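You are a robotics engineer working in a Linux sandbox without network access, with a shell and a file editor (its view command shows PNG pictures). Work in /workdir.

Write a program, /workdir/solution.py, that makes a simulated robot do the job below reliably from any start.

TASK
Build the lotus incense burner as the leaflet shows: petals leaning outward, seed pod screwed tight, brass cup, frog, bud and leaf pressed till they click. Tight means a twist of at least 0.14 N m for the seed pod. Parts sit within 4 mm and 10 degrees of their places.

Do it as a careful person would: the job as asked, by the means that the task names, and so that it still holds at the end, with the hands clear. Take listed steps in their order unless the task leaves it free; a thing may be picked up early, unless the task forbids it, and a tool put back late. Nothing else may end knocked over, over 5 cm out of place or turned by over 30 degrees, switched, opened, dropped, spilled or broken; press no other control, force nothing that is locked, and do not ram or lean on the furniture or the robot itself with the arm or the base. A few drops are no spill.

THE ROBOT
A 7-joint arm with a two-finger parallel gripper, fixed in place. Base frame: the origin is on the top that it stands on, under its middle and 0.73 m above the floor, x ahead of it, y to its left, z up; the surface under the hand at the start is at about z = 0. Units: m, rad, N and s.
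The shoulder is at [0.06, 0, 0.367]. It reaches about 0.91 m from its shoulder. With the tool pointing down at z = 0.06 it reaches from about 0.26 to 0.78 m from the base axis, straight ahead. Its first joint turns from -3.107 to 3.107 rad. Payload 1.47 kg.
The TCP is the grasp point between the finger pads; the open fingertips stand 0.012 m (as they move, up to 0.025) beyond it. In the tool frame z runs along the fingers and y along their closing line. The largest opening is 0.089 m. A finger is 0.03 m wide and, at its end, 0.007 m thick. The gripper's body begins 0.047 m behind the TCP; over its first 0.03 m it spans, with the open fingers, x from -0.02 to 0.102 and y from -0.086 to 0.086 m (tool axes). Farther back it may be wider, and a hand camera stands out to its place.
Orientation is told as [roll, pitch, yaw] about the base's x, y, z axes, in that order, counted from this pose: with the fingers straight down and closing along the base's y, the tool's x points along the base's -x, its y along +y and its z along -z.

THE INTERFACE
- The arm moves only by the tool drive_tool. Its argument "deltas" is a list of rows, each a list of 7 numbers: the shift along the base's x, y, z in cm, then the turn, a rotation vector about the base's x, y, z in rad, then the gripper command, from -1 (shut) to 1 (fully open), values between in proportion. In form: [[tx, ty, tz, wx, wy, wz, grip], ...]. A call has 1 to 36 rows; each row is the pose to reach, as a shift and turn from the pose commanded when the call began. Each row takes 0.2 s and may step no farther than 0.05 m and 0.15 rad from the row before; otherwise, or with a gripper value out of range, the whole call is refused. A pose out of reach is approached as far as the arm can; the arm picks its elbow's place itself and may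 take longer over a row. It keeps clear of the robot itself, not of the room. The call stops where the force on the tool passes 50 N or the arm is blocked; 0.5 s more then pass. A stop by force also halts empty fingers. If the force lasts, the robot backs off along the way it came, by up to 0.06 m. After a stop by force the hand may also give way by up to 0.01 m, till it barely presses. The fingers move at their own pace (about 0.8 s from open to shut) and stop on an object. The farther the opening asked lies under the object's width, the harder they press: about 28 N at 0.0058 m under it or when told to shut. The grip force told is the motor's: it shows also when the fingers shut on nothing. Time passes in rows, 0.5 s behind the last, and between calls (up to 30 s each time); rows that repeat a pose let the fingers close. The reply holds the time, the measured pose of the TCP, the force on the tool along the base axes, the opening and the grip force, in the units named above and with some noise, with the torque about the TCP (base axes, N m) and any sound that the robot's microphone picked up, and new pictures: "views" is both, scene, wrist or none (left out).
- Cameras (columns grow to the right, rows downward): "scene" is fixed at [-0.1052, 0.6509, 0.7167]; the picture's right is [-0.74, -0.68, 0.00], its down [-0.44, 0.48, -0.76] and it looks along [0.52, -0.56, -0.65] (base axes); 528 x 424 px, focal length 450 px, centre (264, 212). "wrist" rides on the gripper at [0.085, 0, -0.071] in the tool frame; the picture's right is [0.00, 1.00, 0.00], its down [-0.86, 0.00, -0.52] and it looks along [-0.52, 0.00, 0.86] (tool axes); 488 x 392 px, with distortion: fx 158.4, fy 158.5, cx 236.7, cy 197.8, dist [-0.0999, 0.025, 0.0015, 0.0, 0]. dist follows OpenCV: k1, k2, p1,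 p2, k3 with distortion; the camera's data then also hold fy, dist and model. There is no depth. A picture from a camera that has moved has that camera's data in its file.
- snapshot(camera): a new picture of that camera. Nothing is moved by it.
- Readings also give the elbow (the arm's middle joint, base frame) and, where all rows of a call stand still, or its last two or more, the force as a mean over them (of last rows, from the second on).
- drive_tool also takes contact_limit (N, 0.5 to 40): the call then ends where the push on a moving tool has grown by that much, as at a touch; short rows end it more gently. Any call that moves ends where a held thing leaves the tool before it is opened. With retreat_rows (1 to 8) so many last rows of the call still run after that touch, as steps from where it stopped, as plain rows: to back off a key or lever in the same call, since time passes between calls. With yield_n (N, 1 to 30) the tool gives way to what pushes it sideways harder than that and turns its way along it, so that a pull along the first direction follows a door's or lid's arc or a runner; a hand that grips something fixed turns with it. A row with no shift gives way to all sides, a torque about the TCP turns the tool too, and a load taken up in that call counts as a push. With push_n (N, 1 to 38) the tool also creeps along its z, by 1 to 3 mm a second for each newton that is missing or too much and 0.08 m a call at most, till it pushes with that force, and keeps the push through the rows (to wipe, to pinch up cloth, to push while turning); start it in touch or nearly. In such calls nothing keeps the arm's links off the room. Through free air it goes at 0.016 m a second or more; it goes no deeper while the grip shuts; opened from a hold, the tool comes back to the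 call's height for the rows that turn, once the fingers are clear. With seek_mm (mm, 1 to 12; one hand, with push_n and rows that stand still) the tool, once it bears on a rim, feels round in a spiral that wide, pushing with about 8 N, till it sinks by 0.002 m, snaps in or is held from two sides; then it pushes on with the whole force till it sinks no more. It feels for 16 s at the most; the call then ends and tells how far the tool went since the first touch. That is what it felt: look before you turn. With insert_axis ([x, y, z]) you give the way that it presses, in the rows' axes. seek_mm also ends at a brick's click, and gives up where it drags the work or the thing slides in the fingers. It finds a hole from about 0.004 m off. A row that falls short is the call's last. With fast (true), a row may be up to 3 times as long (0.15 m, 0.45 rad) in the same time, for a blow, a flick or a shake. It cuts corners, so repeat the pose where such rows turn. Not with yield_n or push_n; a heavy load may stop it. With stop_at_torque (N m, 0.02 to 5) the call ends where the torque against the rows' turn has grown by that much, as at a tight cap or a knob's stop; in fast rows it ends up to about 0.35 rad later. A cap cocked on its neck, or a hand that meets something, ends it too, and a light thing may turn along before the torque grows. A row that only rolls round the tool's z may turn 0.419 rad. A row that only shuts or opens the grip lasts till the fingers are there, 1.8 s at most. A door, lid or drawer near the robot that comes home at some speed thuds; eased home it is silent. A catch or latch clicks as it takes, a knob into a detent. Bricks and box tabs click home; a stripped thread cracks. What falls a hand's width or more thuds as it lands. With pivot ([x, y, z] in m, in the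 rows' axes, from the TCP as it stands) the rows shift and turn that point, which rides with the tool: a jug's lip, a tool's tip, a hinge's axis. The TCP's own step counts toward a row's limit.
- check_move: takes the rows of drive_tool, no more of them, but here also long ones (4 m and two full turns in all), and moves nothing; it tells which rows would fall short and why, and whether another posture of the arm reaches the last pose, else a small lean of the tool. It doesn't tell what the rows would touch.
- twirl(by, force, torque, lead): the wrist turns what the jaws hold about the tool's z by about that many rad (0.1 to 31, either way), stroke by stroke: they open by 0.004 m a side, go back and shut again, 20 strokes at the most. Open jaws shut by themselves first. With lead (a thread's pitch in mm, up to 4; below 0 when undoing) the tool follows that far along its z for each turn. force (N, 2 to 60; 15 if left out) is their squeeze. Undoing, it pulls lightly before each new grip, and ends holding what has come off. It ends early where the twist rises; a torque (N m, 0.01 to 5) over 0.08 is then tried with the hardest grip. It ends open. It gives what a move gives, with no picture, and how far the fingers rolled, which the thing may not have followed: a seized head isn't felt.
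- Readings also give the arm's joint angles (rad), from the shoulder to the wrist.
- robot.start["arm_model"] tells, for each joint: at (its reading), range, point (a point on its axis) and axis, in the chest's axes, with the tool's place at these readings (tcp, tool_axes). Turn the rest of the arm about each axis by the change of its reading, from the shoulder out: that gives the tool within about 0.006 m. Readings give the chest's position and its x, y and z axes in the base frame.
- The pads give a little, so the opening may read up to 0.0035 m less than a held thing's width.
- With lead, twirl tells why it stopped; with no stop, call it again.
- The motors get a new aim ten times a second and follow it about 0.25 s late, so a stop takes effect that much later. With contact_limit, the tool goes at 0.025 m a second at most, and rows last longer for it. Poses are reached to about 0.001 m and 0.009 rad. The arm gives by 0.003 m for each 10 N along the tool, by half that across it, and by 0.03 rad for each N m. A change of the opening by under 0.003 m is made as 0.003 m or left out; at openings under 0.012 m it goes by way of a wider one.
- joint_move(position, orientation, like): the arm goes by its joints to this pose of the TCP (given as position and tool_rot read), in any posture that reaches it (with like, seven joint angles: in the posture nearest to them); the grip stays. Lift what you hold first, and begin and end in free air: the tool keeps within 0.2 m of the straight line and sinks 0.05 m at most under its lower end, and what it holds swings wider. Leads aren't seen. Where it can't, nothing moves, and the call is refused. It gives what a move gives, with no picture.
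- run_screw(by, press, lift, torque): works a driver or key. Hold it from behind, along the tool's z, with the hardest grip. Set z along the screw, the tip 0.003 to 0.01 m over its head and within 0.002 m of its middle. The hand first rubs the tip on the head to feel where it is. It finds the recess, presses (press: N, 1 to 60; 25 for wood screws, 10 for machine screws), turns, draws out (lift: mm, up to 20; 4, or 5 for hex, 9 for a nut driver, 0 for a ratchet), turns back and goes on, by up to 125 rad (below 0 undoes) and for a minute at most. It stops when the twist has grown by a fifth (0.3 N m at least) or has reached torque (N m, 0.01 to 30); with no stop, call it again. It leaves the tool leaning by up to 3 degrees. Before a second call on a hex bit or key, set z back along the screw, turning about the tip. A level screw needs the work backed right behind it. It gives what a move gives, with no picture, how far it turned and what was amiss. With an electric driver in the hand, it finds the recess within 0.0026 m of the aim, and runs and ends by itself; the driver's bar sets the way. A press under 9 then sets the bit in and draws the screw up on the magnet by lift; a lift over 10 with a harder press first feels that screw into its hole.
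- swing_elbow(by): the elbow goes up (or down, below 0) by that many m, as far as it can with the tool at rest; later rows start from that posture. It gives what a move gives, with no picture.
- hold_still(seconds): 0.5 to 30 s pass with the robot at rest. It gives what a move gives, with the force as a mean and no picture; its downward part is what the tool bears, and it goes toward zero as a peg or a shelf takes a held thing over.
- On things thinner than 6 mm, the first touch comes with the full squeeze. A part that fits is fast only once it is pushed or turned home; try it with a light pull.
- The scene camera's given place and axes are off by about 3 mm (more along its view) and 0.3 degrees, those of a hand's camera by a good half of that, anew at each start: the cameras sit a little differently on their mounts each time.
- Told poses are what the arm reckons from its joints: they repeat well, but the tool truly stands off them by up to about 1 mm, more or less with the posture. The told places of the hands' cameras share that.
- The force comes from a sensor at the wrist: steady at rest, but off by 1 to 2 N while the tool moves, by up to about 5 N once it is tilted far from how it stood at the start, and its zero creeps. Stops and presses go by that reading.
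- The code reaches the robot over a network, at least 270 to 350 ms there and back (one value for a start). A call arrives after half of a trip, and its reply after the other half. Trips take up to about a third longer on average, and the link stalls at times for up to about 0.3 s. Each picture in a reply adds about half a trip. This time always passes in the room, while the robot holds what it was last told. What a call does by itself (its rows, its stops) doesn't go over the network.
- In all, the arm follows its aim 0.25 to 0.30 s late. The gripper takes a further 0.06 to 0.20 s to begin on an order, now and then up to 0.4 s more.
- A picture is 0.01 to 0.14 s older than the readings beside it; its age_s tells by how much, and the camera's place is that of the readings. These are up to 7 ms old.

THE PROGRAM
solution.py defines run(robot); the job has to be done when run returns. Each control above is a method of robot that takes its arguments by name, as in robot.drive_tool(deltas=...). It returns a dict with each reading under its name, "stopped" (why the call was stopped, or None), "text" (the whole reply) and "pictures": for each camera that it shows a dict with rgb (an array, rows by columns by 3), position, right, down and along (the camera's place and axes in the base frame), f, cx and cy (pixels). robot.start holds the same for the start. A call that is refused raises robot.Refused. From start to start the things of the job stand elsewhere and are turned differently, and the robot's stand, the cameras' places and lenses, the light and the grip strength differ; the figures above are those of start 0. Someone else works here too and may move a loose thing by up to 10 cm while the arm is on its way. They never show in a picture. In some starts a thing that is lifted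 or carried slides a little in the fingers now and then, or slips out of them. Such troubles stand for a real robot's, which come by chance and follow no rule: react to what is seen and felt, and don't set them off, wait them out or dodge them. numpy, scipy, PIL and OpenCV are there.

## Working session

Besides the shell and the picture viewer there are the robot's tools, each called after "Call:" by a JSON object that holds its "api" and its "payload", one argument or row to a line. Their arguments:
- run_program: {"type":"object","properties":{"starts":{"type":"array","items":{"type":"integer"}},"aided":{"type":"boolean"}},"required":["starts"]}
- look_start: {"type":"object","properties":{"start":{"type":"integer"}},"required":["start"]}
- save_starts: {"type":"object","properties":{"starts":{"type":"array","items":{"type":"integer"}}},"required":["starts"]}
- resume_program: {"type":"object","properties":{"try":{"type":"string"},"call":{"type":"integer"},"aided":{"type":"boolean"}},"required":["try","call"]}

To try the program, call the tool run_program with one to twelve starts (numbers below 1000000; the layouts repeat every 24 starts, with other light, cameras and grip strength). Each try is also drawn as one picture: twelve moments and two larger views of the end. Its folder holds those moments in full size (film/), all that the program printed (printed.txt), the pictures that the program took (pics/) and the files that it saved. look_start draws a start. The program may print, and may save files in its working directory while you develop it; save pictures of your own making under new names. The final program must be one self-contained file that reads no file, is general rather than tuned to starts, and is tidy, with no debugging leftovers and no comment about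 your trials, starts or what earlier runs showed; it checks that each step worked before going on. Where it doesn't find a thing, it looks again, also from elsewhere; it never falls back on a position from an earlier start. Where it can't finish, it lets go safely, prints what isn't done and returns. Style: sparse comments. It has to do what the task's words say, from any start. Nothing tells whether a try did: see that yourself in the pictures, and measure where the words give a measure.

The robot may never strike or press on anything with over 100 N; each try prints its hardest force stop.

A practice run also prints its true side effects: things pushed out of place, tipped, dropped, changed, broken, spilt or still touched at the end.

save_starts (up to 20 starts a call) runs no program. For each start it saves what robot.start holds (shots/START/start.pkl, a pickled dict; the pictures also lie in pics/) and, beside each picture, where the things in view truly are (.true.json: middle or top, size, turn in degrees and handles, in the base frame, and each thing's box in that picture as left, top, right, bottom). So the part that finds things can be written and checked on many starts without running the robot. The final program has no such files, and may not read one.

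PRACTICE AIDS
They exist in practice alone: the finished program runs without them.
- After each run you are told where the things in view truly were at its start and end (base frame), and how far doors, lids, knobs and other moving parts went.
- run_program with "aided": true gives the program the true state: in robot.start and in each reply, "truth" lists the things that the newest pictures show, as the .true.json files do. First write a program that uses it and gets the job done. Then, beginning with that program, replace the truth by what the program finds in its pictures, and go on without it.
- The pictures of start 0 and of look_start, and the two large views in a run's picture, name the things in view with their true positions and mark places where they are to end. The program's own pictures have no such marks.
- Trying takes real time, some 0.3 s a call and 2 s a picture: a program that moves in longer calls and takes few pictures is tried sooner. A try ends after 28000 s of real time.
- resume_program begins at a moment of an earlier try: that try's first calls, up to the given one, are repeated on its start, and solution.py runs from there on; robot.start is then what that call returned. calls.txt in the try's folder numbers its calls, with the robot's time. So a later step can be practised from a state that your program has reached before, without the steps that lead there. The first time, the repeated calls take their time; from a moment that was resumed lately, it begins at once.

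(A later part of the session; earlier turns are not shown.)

```bash
cd /workdir; ls; ls src dev; wc -l src/*
```

```text
dev
pics
runs
shots
solution.py
src
start0
view
dev:
base.py
build.sh
cals.pkl
cam.py
colours.pkl
dbg.py
e_collect.py
env.py
f_petal.py
f_round.py
f_round2.py
fit.py
fitdish.py
fitmodels.py
fitpetal.py
lay.py
petal2_p.cal
petal2_w.cal
petal3_p.cal
petal3_w.cal
petal4_w.cal
petal_p.cal
petal_w.cal
sheet.py
t_cal.py
t_chain.py
t_col.py
t_find.py

src:
10_geom.py
20_shapes.py
25_parts.py
30_view.py
40_chain.py
50_hand.py
60_world.py
   96 src/10_geom.py
  111 src/20_shapes.py
   87 src/25_parts.py
  264 src/30_view.py
   83 src/40_chain.py
  224 src/50_hand.py
  192 src/60_world.py
 1057 total
```

```bash
cd /workdir; cat src/10_geom.py src/20_shapes.py src/25_parts.py
```

```text
"""Builds the lotus incense burner in the leaflet's order, guided by the wrist camera and by touch."""
import cv2
import numpy as np
from numpy.linalg import inv, norm
from scipy import ndimage
from scipy.interpolate import CubicSpline
from scipy.spatial import ConvexHull, cKDTree
from scipy.spatial.transform import Rotation

MM = 0.001
DEG = np.pi / 180
UP = np.array([0.0, 0.0, 1.0])
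TOOL_DOWN = np.diag([-1.0, 1.0, -1.0])


class Setback(Exception):
    """A step did not work out and has to be looked at anew."""


# ---------------------------------------------------------------- geometry

def unit(v):
    return v / (norm(v, axis=-1, keepdims=True) + 1e-12)


def pose(turn=(0, 0, 0), at=(0, 0, 0)):
    """4x4 poses from rotation vectors and positions; both broadcast."""
    turn, at = np.broadcast_arrays(np.asarray(turn, float), np.asarray(at, float))
    T = np.zeros(turn.shape[:-1] + (4, 4))
    T[..., :3, :3] = Rotation.from_rotvec(turn.reshape(-1, 3).copy()).as_matrix().reshape(turn.shape + (3,))
    T[..., :3, 3] = at
    T[..., 3, 3] = 1
    return T


def frame(axes, at):
    return pose(Rotation.from_matrix(axes).as_rotvec(), at)


def shift(*v):
    return pose(at=np.squeeze(v))


def yawed(angle):
    return pose(np.multiply.outer(angle, (0, 0, 1.0)))


def pitched(angle):
    return pose(np.multiply.outer(angle, (0, 1.0, 0)))


def rotvec(T):
    return Rotation.from_matrix(T[..., :3, :3].reshape(-1, 3, 3)).as_rotvec().reshape(T.shape[:-2] + (3,))


def put(T, points):
    points = np.asarray(points, float)
    if T.ndim == 2:
        return points @ T[:3, :3].T + T[:3, 3]
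    return points @ np.swapaxes(T[..., :3, :3], -1, -2) + T[..., None, :3, 3]


def about(point, turn):
    return pose(turn, point) @ shift(-np.asarray(point))


def between(A, B, share):
    T = pose(np.multiply.outer(share, rotvec(B @ inv(A)))) @ A
    T[..., :3, 3] = A[:3, 3] + np.multiply.outer(share, B[:3, 3] - A[:3, 3])
    return T


def gap(A, B):
    return norm(A[:3, 3] - B[:3, 3]), norm(rotvec(A @ inv(B)))


def tilt_of(T):
    return np.arccos(np.clip(T[..., 2, 2], -1, 1))


def heading(v):
    return np.arctan2(v[..., 1], v[..., 0])


def polar(angle, radius=1.0, z=0.0):
    return np.stack(np.broadcast_arrays(radius * np.cos(angle), radius * np.sin(angle), z), -1)


def lattice(*axes):
    return np.stack(np.meshgrid(*axes, indexing='ij'), -1).reshape(-1, len(axes))


def thinned(points, step):
    return points[np.unique(np.round(points / step).astype(int), axis=0, return_index=True)[1]]


# ---------------------------------------------------------------- shapes (sizes given in mm)

def lathe(profile, sides=32, step=2.0, at=(0, 0)):
    """Mesh of rings from (radius, height) pairs that run from the bottom upward."""
    profile = np.array(profile, float)
    rings = np.vstack([profile[:1]] + [np.linspace(a, b, int(np.ceil(norm(b - a) / step)) + 1)[1:]
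                                       for a, b in zip(profile, profile[1:])])
    radius = np.maximum(rings[:, :1], 0.01) * (1 + (np.pi / sides) ** 2 / 3)
    return (polar(np.arange(sides) * 2 * np.pi / sides, radius, rings[:, 1:]) + (*at, 0)) * MM


def slab(thick, wide, low, high, counts=(3, 7, 7), bevel=0.4):
    x, y = thick / 2, wide / 2
    half = np.vstack([np.linspace((x, bevel - y), (x, y - bevel), counts[1] + 1),
                      np.linspace((x - bevel, y), (bevel - x, y), counts[0] + 1)])
    ring = np.vstack([half, -half])
    inset = ring * (1 - bevel / x, 1 - bevel / y)
    rings = [ring * 0.01, inset] + [ring] * (counts[2] + 1) + [inset, ring * 0.01]
    heights = np.r_[low, low, np.linspace(low + bevel, high - bevel, counts[2] + 1), high, high]
    return np.array([np.c_[r, np.full(len(r), z)] for r, z in zip(rings, heights)]) * MM


def egg(centre, radii, pitch=0.0):
    angles = np.linspace(0, np.pi, 11)
    ball = lathe(np.c_[np.sin(angles), -np.cos(angles)], 16)
    return put(shift(np.multiply(centre, MM)) @ pitched(pitch * DEG), ball * radii)


def blade(lean, length, bow, half_width, hollow, thick):
    """A petal's blade, from tables along its length; it leans toward +x."""
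    s = np.r_[0, np.linspace(0, 1, 29), 1]
    stations = (0, 0.07, 0.2, 0.4, 0.6, 0.8, 0.93, 1)
    bow, half_width, hollow, thick = (CubicSpline(stations, row)(s)[:, None]
                                      for row in (bow, half_width, hollow, thick))
    around, ends = (np.arange(28) + 0.5) * np.pi / 14, np.r_[0.02, np.ones(29), 0.02][:, None]
    across, side = np.sin(around) * ends, np.sign(np.cos(around)) * np.abs(np.cos(around)) ** 0.6 * ends
    along = length[0] + (length[1] - length[0]) * s[:, None] + 0 * across
    mesh = np.stack([bow - hollow * across ** 2 + thick / 2 * side, half_width * across, along], -1)
    return put(pitched(lean * DEG), mesh * MM)


def spots(faces, count):
    """An even choice of faces (middle, normal, area, paint), each standing for the area around it."""
    keys = np.hstack([faces[:, :3] / np.sqrt(faces[:, 6].sum()), 0.12 * faces[:, 3:6]])
    far, owner, chosen = np.full(len(faces), np.inf), np.zeros(len(faces), int), []
    for k in range(count):
        chosen.append(far.argmax())
        new = norm(keys - keys[chosen[-1]], axis=1)
        owner[new < far], far = k, np.minimum(far, new)
    area = np.bincount(owner, faces[:, 6], count)
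    mean = np.stack([np.bincount(owner, faces[:, 6] * column, count) for column in faces[:, :6].T], 1)
    return np.c_[mean / (area[:, None] + 1e-12), area / 2, faces[chosen, 7]]


class Shape:
    """Ring meshes, each with its paint; marks are painted or sharp edges on upward faces, with outward normals."""

    def __init__(self, *pieces, marks=None, lowest=-1.0):
        self.lowest, self.paints = lowest, [paint for _, paint in pieces]
        self.meshes = [mesh for mesh, _ in pieces]
        edges, faces = [], []
        for mesh, paint in pieces:
            beside = np.roll(mesh, -1, 1)
            area = np.cross(beside[:-1] - mesh[1:], beside[1:] - mesh[:-1])
            normal = unit(area * 1e6)
            for a, b, left, right in ((mesh[1:-1], beside[1:-1], normal[:-1], normal[1:]),
                                      (mesh[:-1], mesh[1:], np.roll(normal, 1, 1), normal)):
                edges.append(np.stack([(a + b) / 2, b - a, left, right], -2).reshape(-1, 4, 3))
            middle = (mesh[:-1] + mesh[1:] + beside[:-1] + beside[1:]) / 4
            faces.append(np.dstack([middle, normal, norm(area, axis=-1), np.full(area.shape[:2], paint)]))
        self.middle, self.span, self.left, self.right = np.vstack(edges).transpose(1, 0, 2)
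        self.spots = np.vstack([spots(f.reshape(-1, 8), 70 if i == 0 else 30) for i, f in enumerate(faces)])
        self.points = thinned(np.vstack([mesh.reshape(-1, 3) for mesh in self.meshes]), 1.5 * MM)
        self.centre = (self.points.min(0) + self.points.max(0)) / 2
        self.hull = self.points[ConvexHull(self.points).vertices]
        self.size = norm(self.points - self.centre, axis=1).max()
        self.marks = np.zeros((0, 2, 3)) if marks is None else np.array(marks)

    def draw(self, view, T, mask, corner=0, zoom=1):
        for mesh in self.meshes:
            rings = np.round((view.pixels(put(T, mesh)) - corner) * zoom * 16).astype('i4')
            for i in range(len(rings) - 1):
                cv2.fillConvexPoly(mask, cv2.convexHull(rings[i:i + 2].reshape(-1, 2)), 1, shift=4)
        return mask

    def outline(self, view, T):
        """Points on the visible edges, their outward directions in the picture and their weights."""
        eye = put(inv(T), view.T[:3, 3])
        rays = unit(self.middle - eye)
        left, right = (self.left * rays).sum(1), (self.right * rays).sum(1)
        i = np.flatnonzero((left * right < 0) & (self.middle[:, 2] > self.lowest))
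        outward = unit(np.abs(right[i, None]) * self.left[i] + np.abs(left[i, None]) * self.right[i])
        along = unit(np.cross(rays[i], outward))
        length = np.abs((self.span[i] * along).sum(1))
        marks = self.marks[unit(eye - self.marks[:, 0])[:, 2] > 0.45]
        points, outward = np.vstack([self.middle[i], marks[:, 0]]), np.vstack([outward, marks[:, 1]])
        along, length = np.vstack([along, np.cross(UP, marks[:, 1])]), np.r_[length, np.full(len(marks), 3 * MM)]
        at, ahead, out = (view.pixels(put(T, points + 1e-4 * d)) for d in (0, along, outward))
        weight = length * norm(ahead - at, axis=1) * 1e4
        normal = unit((ahead - at)[:, ::-1] * (1, -1))
        normal *= np.sign((normal * (out - at)).sum(1))[:, None]
        keep = (weight > 0.1) & view.inside(at, 5)
        if keep.any():
            corner = at[keep].min(0) - 4
            size = ((at[keep].max(0) + 4 - corner) * 3).astype(int)
            mask = self.draw(view, T, np.zeros(size[::-1], 'u1'), corner, 3)
            beyond = np.clip(np.round((at + normal - corner) * 3).astype(int), 0, size - 1)
            keep[:len(i)] &= mask[beyond[:len(i), 1], beyond[:len(i), 0]] == 0
        return points[keep], normal[keep], np.minimum(weight[keep], 2.5) / 2


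# ---------------------------------------------------------------- the parts

TOP, WOOD, GLAZE, KHAKI, WHITE, PINK, BRASS, LIME, MOSS, GREEN, BROWN = range(11)
# Hue and its tolerance in degrees, range of saturation, range of brightness; all against the table top.
PAINTS = {TOP: (0, 90, 0, 0.05, -0.5, 0.25), WOOD: (-63, 5, 0.17, 0.33, -0.5, 0.5),
          GLAZE: (-157, 9, 0.2, 0.6, -0.7, 0.5), KHAKI: (-80, 3, 0.17, 0.45, -0.7, 0.6),
          WHITE: (90, 90, 0, 0.12, 0.36, 2), PINK: (27, 8, 0.14, 0.9, -0.7, 2),
          BRASS: (-72, 8, 0.42, 2, -1.7, 1), LIME: (-95, 4, 0.35, 2, -0.9, 0.8),
          MOSS: (-113, 6, 0.22, 0.5, -0.9, 0.5), GREEN: (-122, 6, 0.45, 1.2, -0.9, 0.6),
          BROWN: (-23, 10, 0.11, 0.36, -2, -0.4)}
RACK_TOP = 20 * MM
TAB = 13 * MM
PINK_SEATS = yawed((180 + 72 * np.arange(5)) * DEG) @ shift(25.5 * MM, 0, 41 * MM)
WHITE_SEATS = yawed(72 * np.arange(5) * DEG) @ shift(46 * MM, 0, 27 * MM)
GREEN_SOCKET, PINK_SOCKET, PEG = (76.05, 55.25), (76.05, -55.25), (-88, 0)


def ring_marks(at, radius, z, count):
    outward = polar(np.arange(count) * 2 * np.pi / count)
    return list(np.stack([(outward * radius + (*at, z)) * MM, outward], 1))


def slot_marks(seats, width):
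    edge = [((s * 3, u * width, 0), (s, 0, 0)) for s in (1, -1) for u in np.linspace(-0.33, 0.33, 5)]
    edge += [((u, s * width / 2, 0), (0, s, 0)) for s in (1, -1) for u in (-0.8, 0.8)]
    return [(put(T, np.multiply(at, MM)), T[:3, :3] @ out) for T in seats for at, out in edge]


def socket(at):
    return lathe([(11.5, 13), (9.8, 24.5), (9.3, 25), (0, 25)], 24, at=at)


HUB = Shape((lathe([(57.1, 14), (57.1, 25.5), (56.6, 26.5), (55.6, 27), (35, 27), (35, 39.5), (34.5, 40.5),
                    (33.5, 41), (3.8, 41), (3.8, 55), (0, 55)], 96), KHAKI),
            (socket(GREEN_SOCKET), GREEN), (socket(PINK_SOCKET), PINK),
            marks=slot_marks(PINK_SEATS, 12) + slot_marks(WHITE_SEATS, 16)
            + ring_marks(GREEN_SOCKET, 3.8, 25, 8) + ring_marks(PINK_SOCKET, 3.8, 25, 8), lowest=16.5 * MM)
DISH = Shape((lathe([(116, 0), (120, 14), (114, 15), (100, 11), (58, 10)], 120, 4), GLAZE),
             *zip(HUB.meshes, (KHAKI, GREEN, PINK)), (lathe([(2.9, 10), (2.9, 20), (0, 20)], 8, at=PEG), BRASS))
RACK = Shape((slab(210, 220, 0, 20, (30, 30, 4)), WOOD))
LEAFLET = Shape((put(pitched(28.5 * DEG), slab(3, 420, 0, 301, (1, 50, 40))), WHITE))


class Kind:
    """A sort of part. Its z points up in the finished burner; hold is the middle of its grip, across y."""

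    def __init__(self, name, shape, hold, width, lies, spins=True):
        self.name, self.shape, self.spins = name, shape, spins
        self.hold, self.width = np.multiply(hold, MM), width * MM
        self.lies = np.multiply(lies, DEG)
        self.heart = shape.meshes[0].reshape(-1, 3).mean(0)

    def resting(self, tilt, height=0.0):
        """Its pose at that tilt on a flat top, with the hold over the origin."""
        T = pitched(tilt) @ shift(-self.hold)
        return shift(0, 0, height - put(T, self.shape.hull)[:, 2].min()) @ T


PINK_PETAL = Kind('pink petal', Shape(
    (blade(22.5, (-1.6, 53.1), (-0.3, 0.9, 2.5, 3.7, 3.4, 1.5, -0.4, -1.7), (5.7, 9.7, 14.6, 17.4, 15, 9.3, 4.4, 1.2),
           (0.4, 1.4, 3.5, 4.9, 3.4, 1.1, 0.2, 0), (4.9, 4.8, 4.7, 4.5, 4.2, 3.9, 3.6, 1.7)), PINK),
    (slab(5.7, 11.75, -13, 0.4), KHAKI)), (6.8, 0, 19), 34, (69, -113), False)
WHITE_PETAL = Kind('white petal', Shape(
    (blade(39, (-2.1, 58.4), (0.1, 1.5, 3.8, 6.1, 6.5, 4.7, 2.3, 0.5), (7.2, 12.3, 18.2, 22.8, 21.8, 14.2, 6.7, 1.5),
           (0.5, 1.9, 4.8, 7.9, 6.2, 1.7, 0.2, 0), (4.9, 4.9, 4.8, 4.7, 4.5, 4.3, 4.2, 2.1)), WHITE),
    (slab(5.8, 15.7, -13, 0.5), KHAKI)), (15.5, 0, 21.3), 45.5, (51.5, -128), False)
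POD = Kind('seed pod', Shape(
    (lathe([(0, 0), (10.4, 0), (11.6, 13), (18.6, 27.3), (18.6, 41.1), (18.1, 41.8), (9.2, 41.8), (9.2, 28), (0, 28)],
           40), LIME), marks=ring_marks((0, 0), 9.2, 41.8, 16)), (0, 0, 35), 37, (0, 73, 180))
CUP = Kind('brass cup', Shape(
    (lathe([(0, 0), (8.2, 0), (8.6, 0.6), (9, 18.6), (8.7, 19), (7, 19), (7, 3), (0, 3)], step=1.5), BRASS),
    marks=ring_marks((0, 0), 7, 19, 14)), (0, 0, 15), 18, (0, 90, 180))
CONE = Kind('incense cone', Shape(
    (lathe([(0, 0), (6.2, 0), (5.9, 18.6), (3.3, 26.9), (1, 33.5), (0, 34)], 24, 1.5), BROWN)), (0, 0, 16), 12, (0, 90))
FROG = Kind('frog', Shape(
    (lathe([(0, 0), (15.9, 0), (17, 1.7), (17, 11), (15.5, 13.5), (0, 14)], 40), MOSS),
    (egg((-1.9, 0, 23), (13.7, 7.1, 6.5), -27), MOSS), (egg((7.5, 0, 29.5), (7, 5.3, 3.2), -10), MOSS),
    *[(egg((-3.5, y, 19), (7, 3, 4.2), -25), MOSS) for y in (8.7, -8.7)]), (0, 0, 8), 34, (0, 100, -100))
BUD = Kind('bud', Shape(
    (lathe([(0, 87.5), (7.7, 88.2), (11.9, 92.8), (13.1, 99.5), (12, 105.9), (8.8, 114.1), (1.4, 123), (0, 123.2)]),
     PINK), (lathe([(0, 0), (2.3, 0), (3, 87.5)], 16, 2.5), BRASS)), (0, 0, 99), 26, (0, 84))
LEAF = Kind('leaf', Shape(
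    (lathe([(0, 74.6), (3.7, 74.6), (22.4, 79.6), (26.9, 83), (27.2, 88), (26.5, 91), (0, 90)], 48), GREEN),
    (lathe([(0, 0), (2.7, 0), (3.1, 9), (3.7, 74.6)], 16, 2.5), BRASS)),
    (0, 0, 86), 54, (0, 74, 180))
```

```bash
cd /workdir; cat src/30_view.py
```

```text
# ---------------------------------------------------------------- seeing

class Lens:
    """What all pictures of the wrist camera share: its true seat on the hand and the colour of the light."""

    def __init__(self):
        self.correction = np.eye(4)
        self.light = np.ones(3)


class View:
    def __init__(self, picture, lens, opening):
        self.lens, self.opening = lens, opening
        self.rgb = picture['rgb']
        self.told = frame(np.stack([picture[k] for k in ('right', 'down', 'along')], 1), picture['position'])
        self.focal = np.array([picture['f'], picture.get('fy', picture['f'])])
        self.centre = np.array([picture['cx'], picture['cy']])
        self.dist = np.array(picture.get('dist', np.zeros(5)), float)
        self.nudge = np.eye(4)
        self.cache = {}

    @property
    def T(self):
        return self.told @ self.lens.correction @ self.nudge

    def kept(self, name, make):
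        if name not in self.cache:
            self.cache[name] = make()
        return self.cache[name]

    def project(self, local):
        k1, k2, p1, p2, _ = self.dist.tolist()
        depth = np.maximum(local[..., 2], 1e-3)
        x, y = np.clip(local[..., 0] / depth, -3, 3), np.clip(local[..., 1] / depth, -3, 3)
        r2 = x * x + y * y
        gain = 1 + r2 * (k1 + k2 * r2) + 2 * (p1 * y + p2 * x)
        return np.stack([x * gain + p2 * r2, y * gain + p1 * r2], -1) * self.focal + self.centre

    def pixels(self, points):
        return self.project(put(inv(self.T), points))

    def rays(self, pixels):
        matrix = np.array([[self.focal[0], 0, self.centre[0]], [0, self.focal[1], self.centre[1]], [0, 0, 1]])
        flat = cv2.undistortPoints(np.array(pixels, float).reshape(-1, 1, 2), matrix, self.dist)[:, 0]
        return unit(np.c_[flat, np.ones(len(flat))]) @ self.T[:3, :3].T

    def inside(self, pixels, margin=0):
        return ((pixels >= margin) & (pixels <= np.array(self.rgb.shape[1::-1]) - 1 - margin)).all(-1)

    def read(self, image, pixels):
        """The image's values at the nearest pixels, or at its border."""
        index = np.round(pixels).astype('i4')
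        return image[np.clip(index[..., 1], 0, image.shape[0] - 1), np.clip(index[..., 0], 0, image.shape[1] - 1)]

    def hand_mask(self):
        """Where the picture shows the hand, or ends."""
        def make():
            mask = np.zeros(self.rgb.shape[:2], 'u1')
            to_camera = inv(CAMERA @ self.lens.correction)
            blocks = hand_blocks(self.opening, self.opening)[:5]
            for (x0, x1, y0, y1, z), back in zip(blocks, np.r_[blocks[1:4, 4] - 2 * MM, -0.075, -0.09]):
                for side in (1, -1):
                    corners = lattice((x0, x1), np.linspace(y0, y1, 4) * side, np.linspace(back, z, 4))
                    corners = self.project(put(to_camera, corners))
                    cv2.fillConvexPoly(mask, cv2.convexHull(np.round(corners).astype('i4')), 1)
            mask[:3], mask[:, 0], mask[:, -1], mask[int(0.79 * len(mask)):] = 1, 1, 1, 1
            return cv2.dilate(mask, np.ones((3, 3), 'u1')) > 0
        return self.kept('hand', make)

    def tones(self):
        """Per pixel two log colour ratios and the log brightness, all against the table top's."""
        def make():
            logs = np.log(cv2.GaussianBlur(self.rgb.astype('f4'), (0, 0), 0.6) / self.lens.light.astype('f4') + 0.08)
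            red, blue, level = logs[..., 0] - logs[..., 1], logs[..., 2] - logs[..., 1], logs.mean(-1)
            plain = (np.hypot(red, blue) < 0.08) & (np.abs(level) < 0.7) & ~self.hand_mask()
            small = (slice(None, None, 4),) * 2
            weight, around = plain[small].astype('f4'), 0.08
            for _ in range(3):
                total = cv2.GaussianBlur(weight, (0, 0), 7) + 0.02
                around = (cv2.GaussianBlur(weight * level[small], (0, 0), 7) + 0.02 * np.mean(around)) / total
                weight = plain[small] / (1 + ((level[small] - around) / 0.12) ** 4)
            return np.dstack([red, blue, level - cv2.resize(around, level.shape[::-1])])
        return self.kept('tones', make)

    def paint(self, paint, blur=0.0):
        """How much each pixel looks like that paint, from 0 to 1."""
        def make():
            if blur:
                return cv2.GaussianBlur(self.paint(paint), (0, 0), blur)
            red, blue, level = np.moveaxis(self.tones(), -1, 0)
            hue, slack, low, high, dim, bright = PAINTS[paint]
            strength = np.hypot(red, blue)
            off = np.abs((np.arctan2(blue, red) - hue * DEG + np.pi) % (2 * np.pi) - np.pi)
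            misfit = np.square(np.maximum(off - slack * DEG, 0) * strength / (0.015 + 0.06 * strength)) * (slack < 90)
            misfit += np.square((strength - np.clip(strength, low, high)) / (0.02 + 0.18 * low))
            misfit += np.square((level - np.clip(level, dim, bright)) / 0.09)
            return np.exp(-0.5 * misfit).astype('f4')
        return self.kept((paint, blur), make)

    def edges(self, at, normal, reach):
        """Offset along each normal of the nearest clear edge, and how clear it is."""
        steps = np.arange(-reach - 2, reach + 2.01, 0.5)
        line, side = at[:, None] + steps[:, None] * normal[:, None], normal[:, None, ::-1] * (0.7, -0.7)
        image = self.kept('image', lambda: self.rgb.astype('f4') * np.float32(110 / self.lens.light))
        profile = sum(cv2.remap(image, (line + s * side).astype('f4'), None, cv2.INTER_CUBIC,
                                borderMode=cv2.BORDER_REPLICATE) for s in (-1, 0, 1)) / 3
        slope, steps = profile[:, 2:] - profile[:, :-2], steps[2:-2]
        grey = slope.mean(-1, keepdims=True)
        strength = np.sqrt(grey[..., 0] ** 2 + 3 * ((slope - grey) ** 2).sum(-1))
        left, peak, right = strength[:, :-2], strength[:, 1:-1], strength[:, 2:]
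        merit = (peak >= right) & (peak > left) & (np.abs(steps) <= reach)
        merit = merit * np.sqrt(peak) * np.minimum(peak / 8, 1) * np.exp(-0.6 * (steps / reach) ** 2)
        best = merit.argmax(1)
        left, peak, right = (a[np.arange(len(at)), best] for a in (left, peak, right))
        offset = steps[best] + 0.25 * (left - right) / np.minimum(left - 2 * peak + right, -1e-6)
        found = merit.max(1) > 0
        return offset * found, np.clip((peak - 2) / 12, 0, 1) * found


def twist(x):
    return pose(x[3:], x[:3])


def spread(T, slide, lift, tip, spin):
    """Covariance of a pose, in its own axes, from deviations along and about the level and upright axes."""
    axes = np.kron(np.eye(2), T[:3, :3])
    return axes.T @ np.diag(np.square([slide, slide, lift, tip, tip, spin])) @ axes


def fit(shape, T, prior, views, reaches, covers=(), ground=None, slack=0.25 * MM, calibrate=False):
    """Fits a shape's edges to the views, past the covers (shape, pose) and above the ground.

    Returns the pose, its covariance and the share of the outline that lies on edges.
    """
    size = 12 + 6 * len(views)
    lens, start, seat = views[0].lens, T, views[0].lens.correction
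    stiffness = np.diag(1 / np.square(np.r_[np.ones(6), np.repeat((2 * MM, 0.004) if calibrate else (1e-7, 1e-7), 3),
                                            np.tile(np.repeat((slack, 2.5 * slack), 3), len(views))]))
    stiffness[:6, :6] = inv(prior)
    x, support = np.zeros(size), 0.0
    masks = [cover_masks(view, covers, put(T, shape.centre), shape.size) for view in views]
    for reach in reaches:
        rows, misses, weights, lengths = [], [], [], []
        for k, (view, mask) in enumerate(zip(views, masks)):
            points, normal, length = shape.outline(view, T)
            world = put(T, points)
            at, depth = view.pixels(world), norm(world - view.T[:3, 3], axis=1)
            seen = ~view.read(view.hand_mask(), at) & (view.read(mask, at) > depth)
            if ground:
                seen &= ~sunk(world, ground)
            if seen.sum() < 4:
                continue
            points, normal, length, world, at = (a[seen] for a in (points, normal, length, world, at))
            miss, clear = view.edges(at, normal, reach)
            pull = np.stack([((view.pixels(world + d) - at) * normal).sum(1) for d in np.eye(3) * 1e-5], 1) * 1e5
            row = np.zeros((len(at), size))
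            own, held = pull @ T[:3, :3], pull @ view.T[:3, :3]
            row[:, :6] = np.hstack([own, np.cross(points, own)])
            row[:, 6:12] = -np.hstack([held, np.cross(put(inv(view.T), world), held)])
            row[:, 12 + 6 * k:18 + 6 * k] = row[:, 6:12]
            rows.append(row), misses.append(miss), weights.append(length * clear), lengths.append(length)
        if not rows:
            support, hessian = 0.0, stiffness
            break
        J, miss, weight, step = np.vstack(rows), np.concatenate(misses), np.concatenate(weights), np.zeros(size)
        for scale in np.maximum(reach * np.array([0.8, 0.4, 0.25, 0.25]), 0.35):
            trust = weight / (1 + ((miss - J @ step) / scale) ** 2) ** 1.5 / 0.45 ** 2
            hessian = J.T @ (trust[:, None] * J) + stiffness
            step = np.linalg.solve(hessian, J.T @ (trust * miss) - stiffness @ x)
        x += step
        support = (weight * np.exp(-((miss - J @ step) / 0.7) ** 2)).sum() / np.concatenate(lengths).sum()
        T, lens.correction = start @ twist(x[:6]), seat @ twist(x[6:12]) if calibrate else seat
        for view, nudge in zip(views, x[12:].reshape(-1, 6)):
            view.nudge = twist(nudge)
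    for view in views:
        view.nudge = np.eye(4)
    return T, inv(hessian)[:6, :6], support


def sunk(points, ground):
    height = ground(points)
    return (height > 0) & (points[..., 2] < height + 1 * MM)


def cover_masks(view, covers, centre, size):
    """Per pixel the distance from which on something is hidden by the covers."""
    depth, eye = np.full(view.rgb.shape[:2], 9.0, 'f4'), view.T[:3, 3]
    for shape, T in covers:
        middle = put(T, shape.centre)
        if norm(np.cross(middle - eye, unit(centre - eye))) < shape.size + size:
            mask = cv2.dilate(shape.draw(view, T, np.zeros(depth.shape, 'u1')), np.ones((5, 5), 'u1')) > 0
            depth[mask] = np.minimum(depth[mask], norm(middle - eye) - 0.3 * shape.size)
    return depth


def likeness(shape, poses, views, blur, ground=None):
    """For each pose the seen area that has the shape's paints less that which has not, and the seen area."""
    points, normals, area, paints = shape.spots[:, :3], shape.spots[:, 3:6], shape.spots[:, 6], shape.spots[:, 7]
    area = area * np.where(paints == paints[0], 1, 2) / area.sum()
    if ground:
        area = area * ~sunk(put(poses, points), ground)
    score, total = np.zeros(len(poses)), np.full(len(poses), 1e-6)
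    for view in views:
        T = (inv(view.T) @ poses).astype('f4')
        local = put(T, points)
        facing = -(normals @ np.swapaxes(T[:, :3, :3], 1, 2) * unit(local)).sum(-1)
        at = view.project(local)
        weight = area * np.maximum(facing, 0) * ~view.read(view.hand_mask(), at) / len(views)
        for paint in set(shape.paints):
            i = paints == paint
            score += (weight[:, i] * (1.5 * view.read(view.paint(paint, blur), at[:, i]) - 0.5)).sum(1)
        total += weight.sum(1)
    return score, total


def climb(merit, poses, pivot, steps, random, keep=24):
    """Improves the best of the poses by random steps (shift, turn) about their pivot; the best come first."""
    values = merit(poses, 0)
    for stage, (slide, turn) in enumerate(steps):
        order = np.argsort(-values)[:max(keep, 3 * keep >> stage)]
        poses, count = poses[order], len(order)
        moves = pose(random.normal(size=(count, 14, 3)) * turn, random.normal(size=(count, 14, 3)) * slide)
        moves[:, 0] = np.eye(4)
        centres = pose(at=put(poses, [pivot]))
        tries = centres @ moves @ inv(centres) @ poses[:, None]
        values = merit(tries.reshape(-1, 4, 4), stage / len(steps)).reshape(count, -1)
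        poses, values = tries[np.arange(count), values.argmax(1)], values.max(1)
    return poses[np.argsort(-values)]


def nearest_views(views, point, count):
    """The nearest views that show the point, from different sides."""
    views = [v for v in views if not v.read(v.hand_mask(), v.pixels(point)) and v.inside(v.pixels(point), 12)]
    chosen = []
    for view in sorted(views, key=lambda v: norm(v.T[:3, 3] - point)):
        if all(unit(view.T[:3, 3] - point) @ unit(v.T[:3, 3] - point) < 0.985 for v in chosen):
            chosen.append(view)
    return chosen[:count]


def votes(views, paint, points, size):
    """How well the views agree on a patch of that paint and about that size at each of the points."""
    score, total = np.zeros(len(points)), np.zeros(len(points))
    for view in views:
        at, far = view.pixels(points), norm(points - view.T[:3, 3], axis=1)
        blur = round(max(0.25 * size * view.focal[0] / (view.T[2, 3] + 0.05), 0.6), 1)
        patch = view.paint(paint, blur) - view.paint(paint, 4 * blur)
        weight = ~view.read(view.hand_mask(), at) * np.minimum(0.4 / far, 1.2) ** 3
        score += weight * view.read(patch, at)
        total += weight
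    return score / (total + 0.6)


def table_colour(views):
    """The colour of the top, as the commonest dull colour in the views."""
    colours = np.vstack([view.rgb[4:220:3, ::3].reshape(-1, 3) for view in views]) + 1.0
    ratios = np.log(colours[:, ::2] / colours[:, 1:2])
    mode = np.median(ratios, 0)
    for _ in range(8):
        near = norm(ratios - mode, axis=1) < 0.06
        mode = np.median(ratios[near], 0)
    return np.median(colours[near, 1]) * np.exp([mode[0], 0, mode[1]])
```

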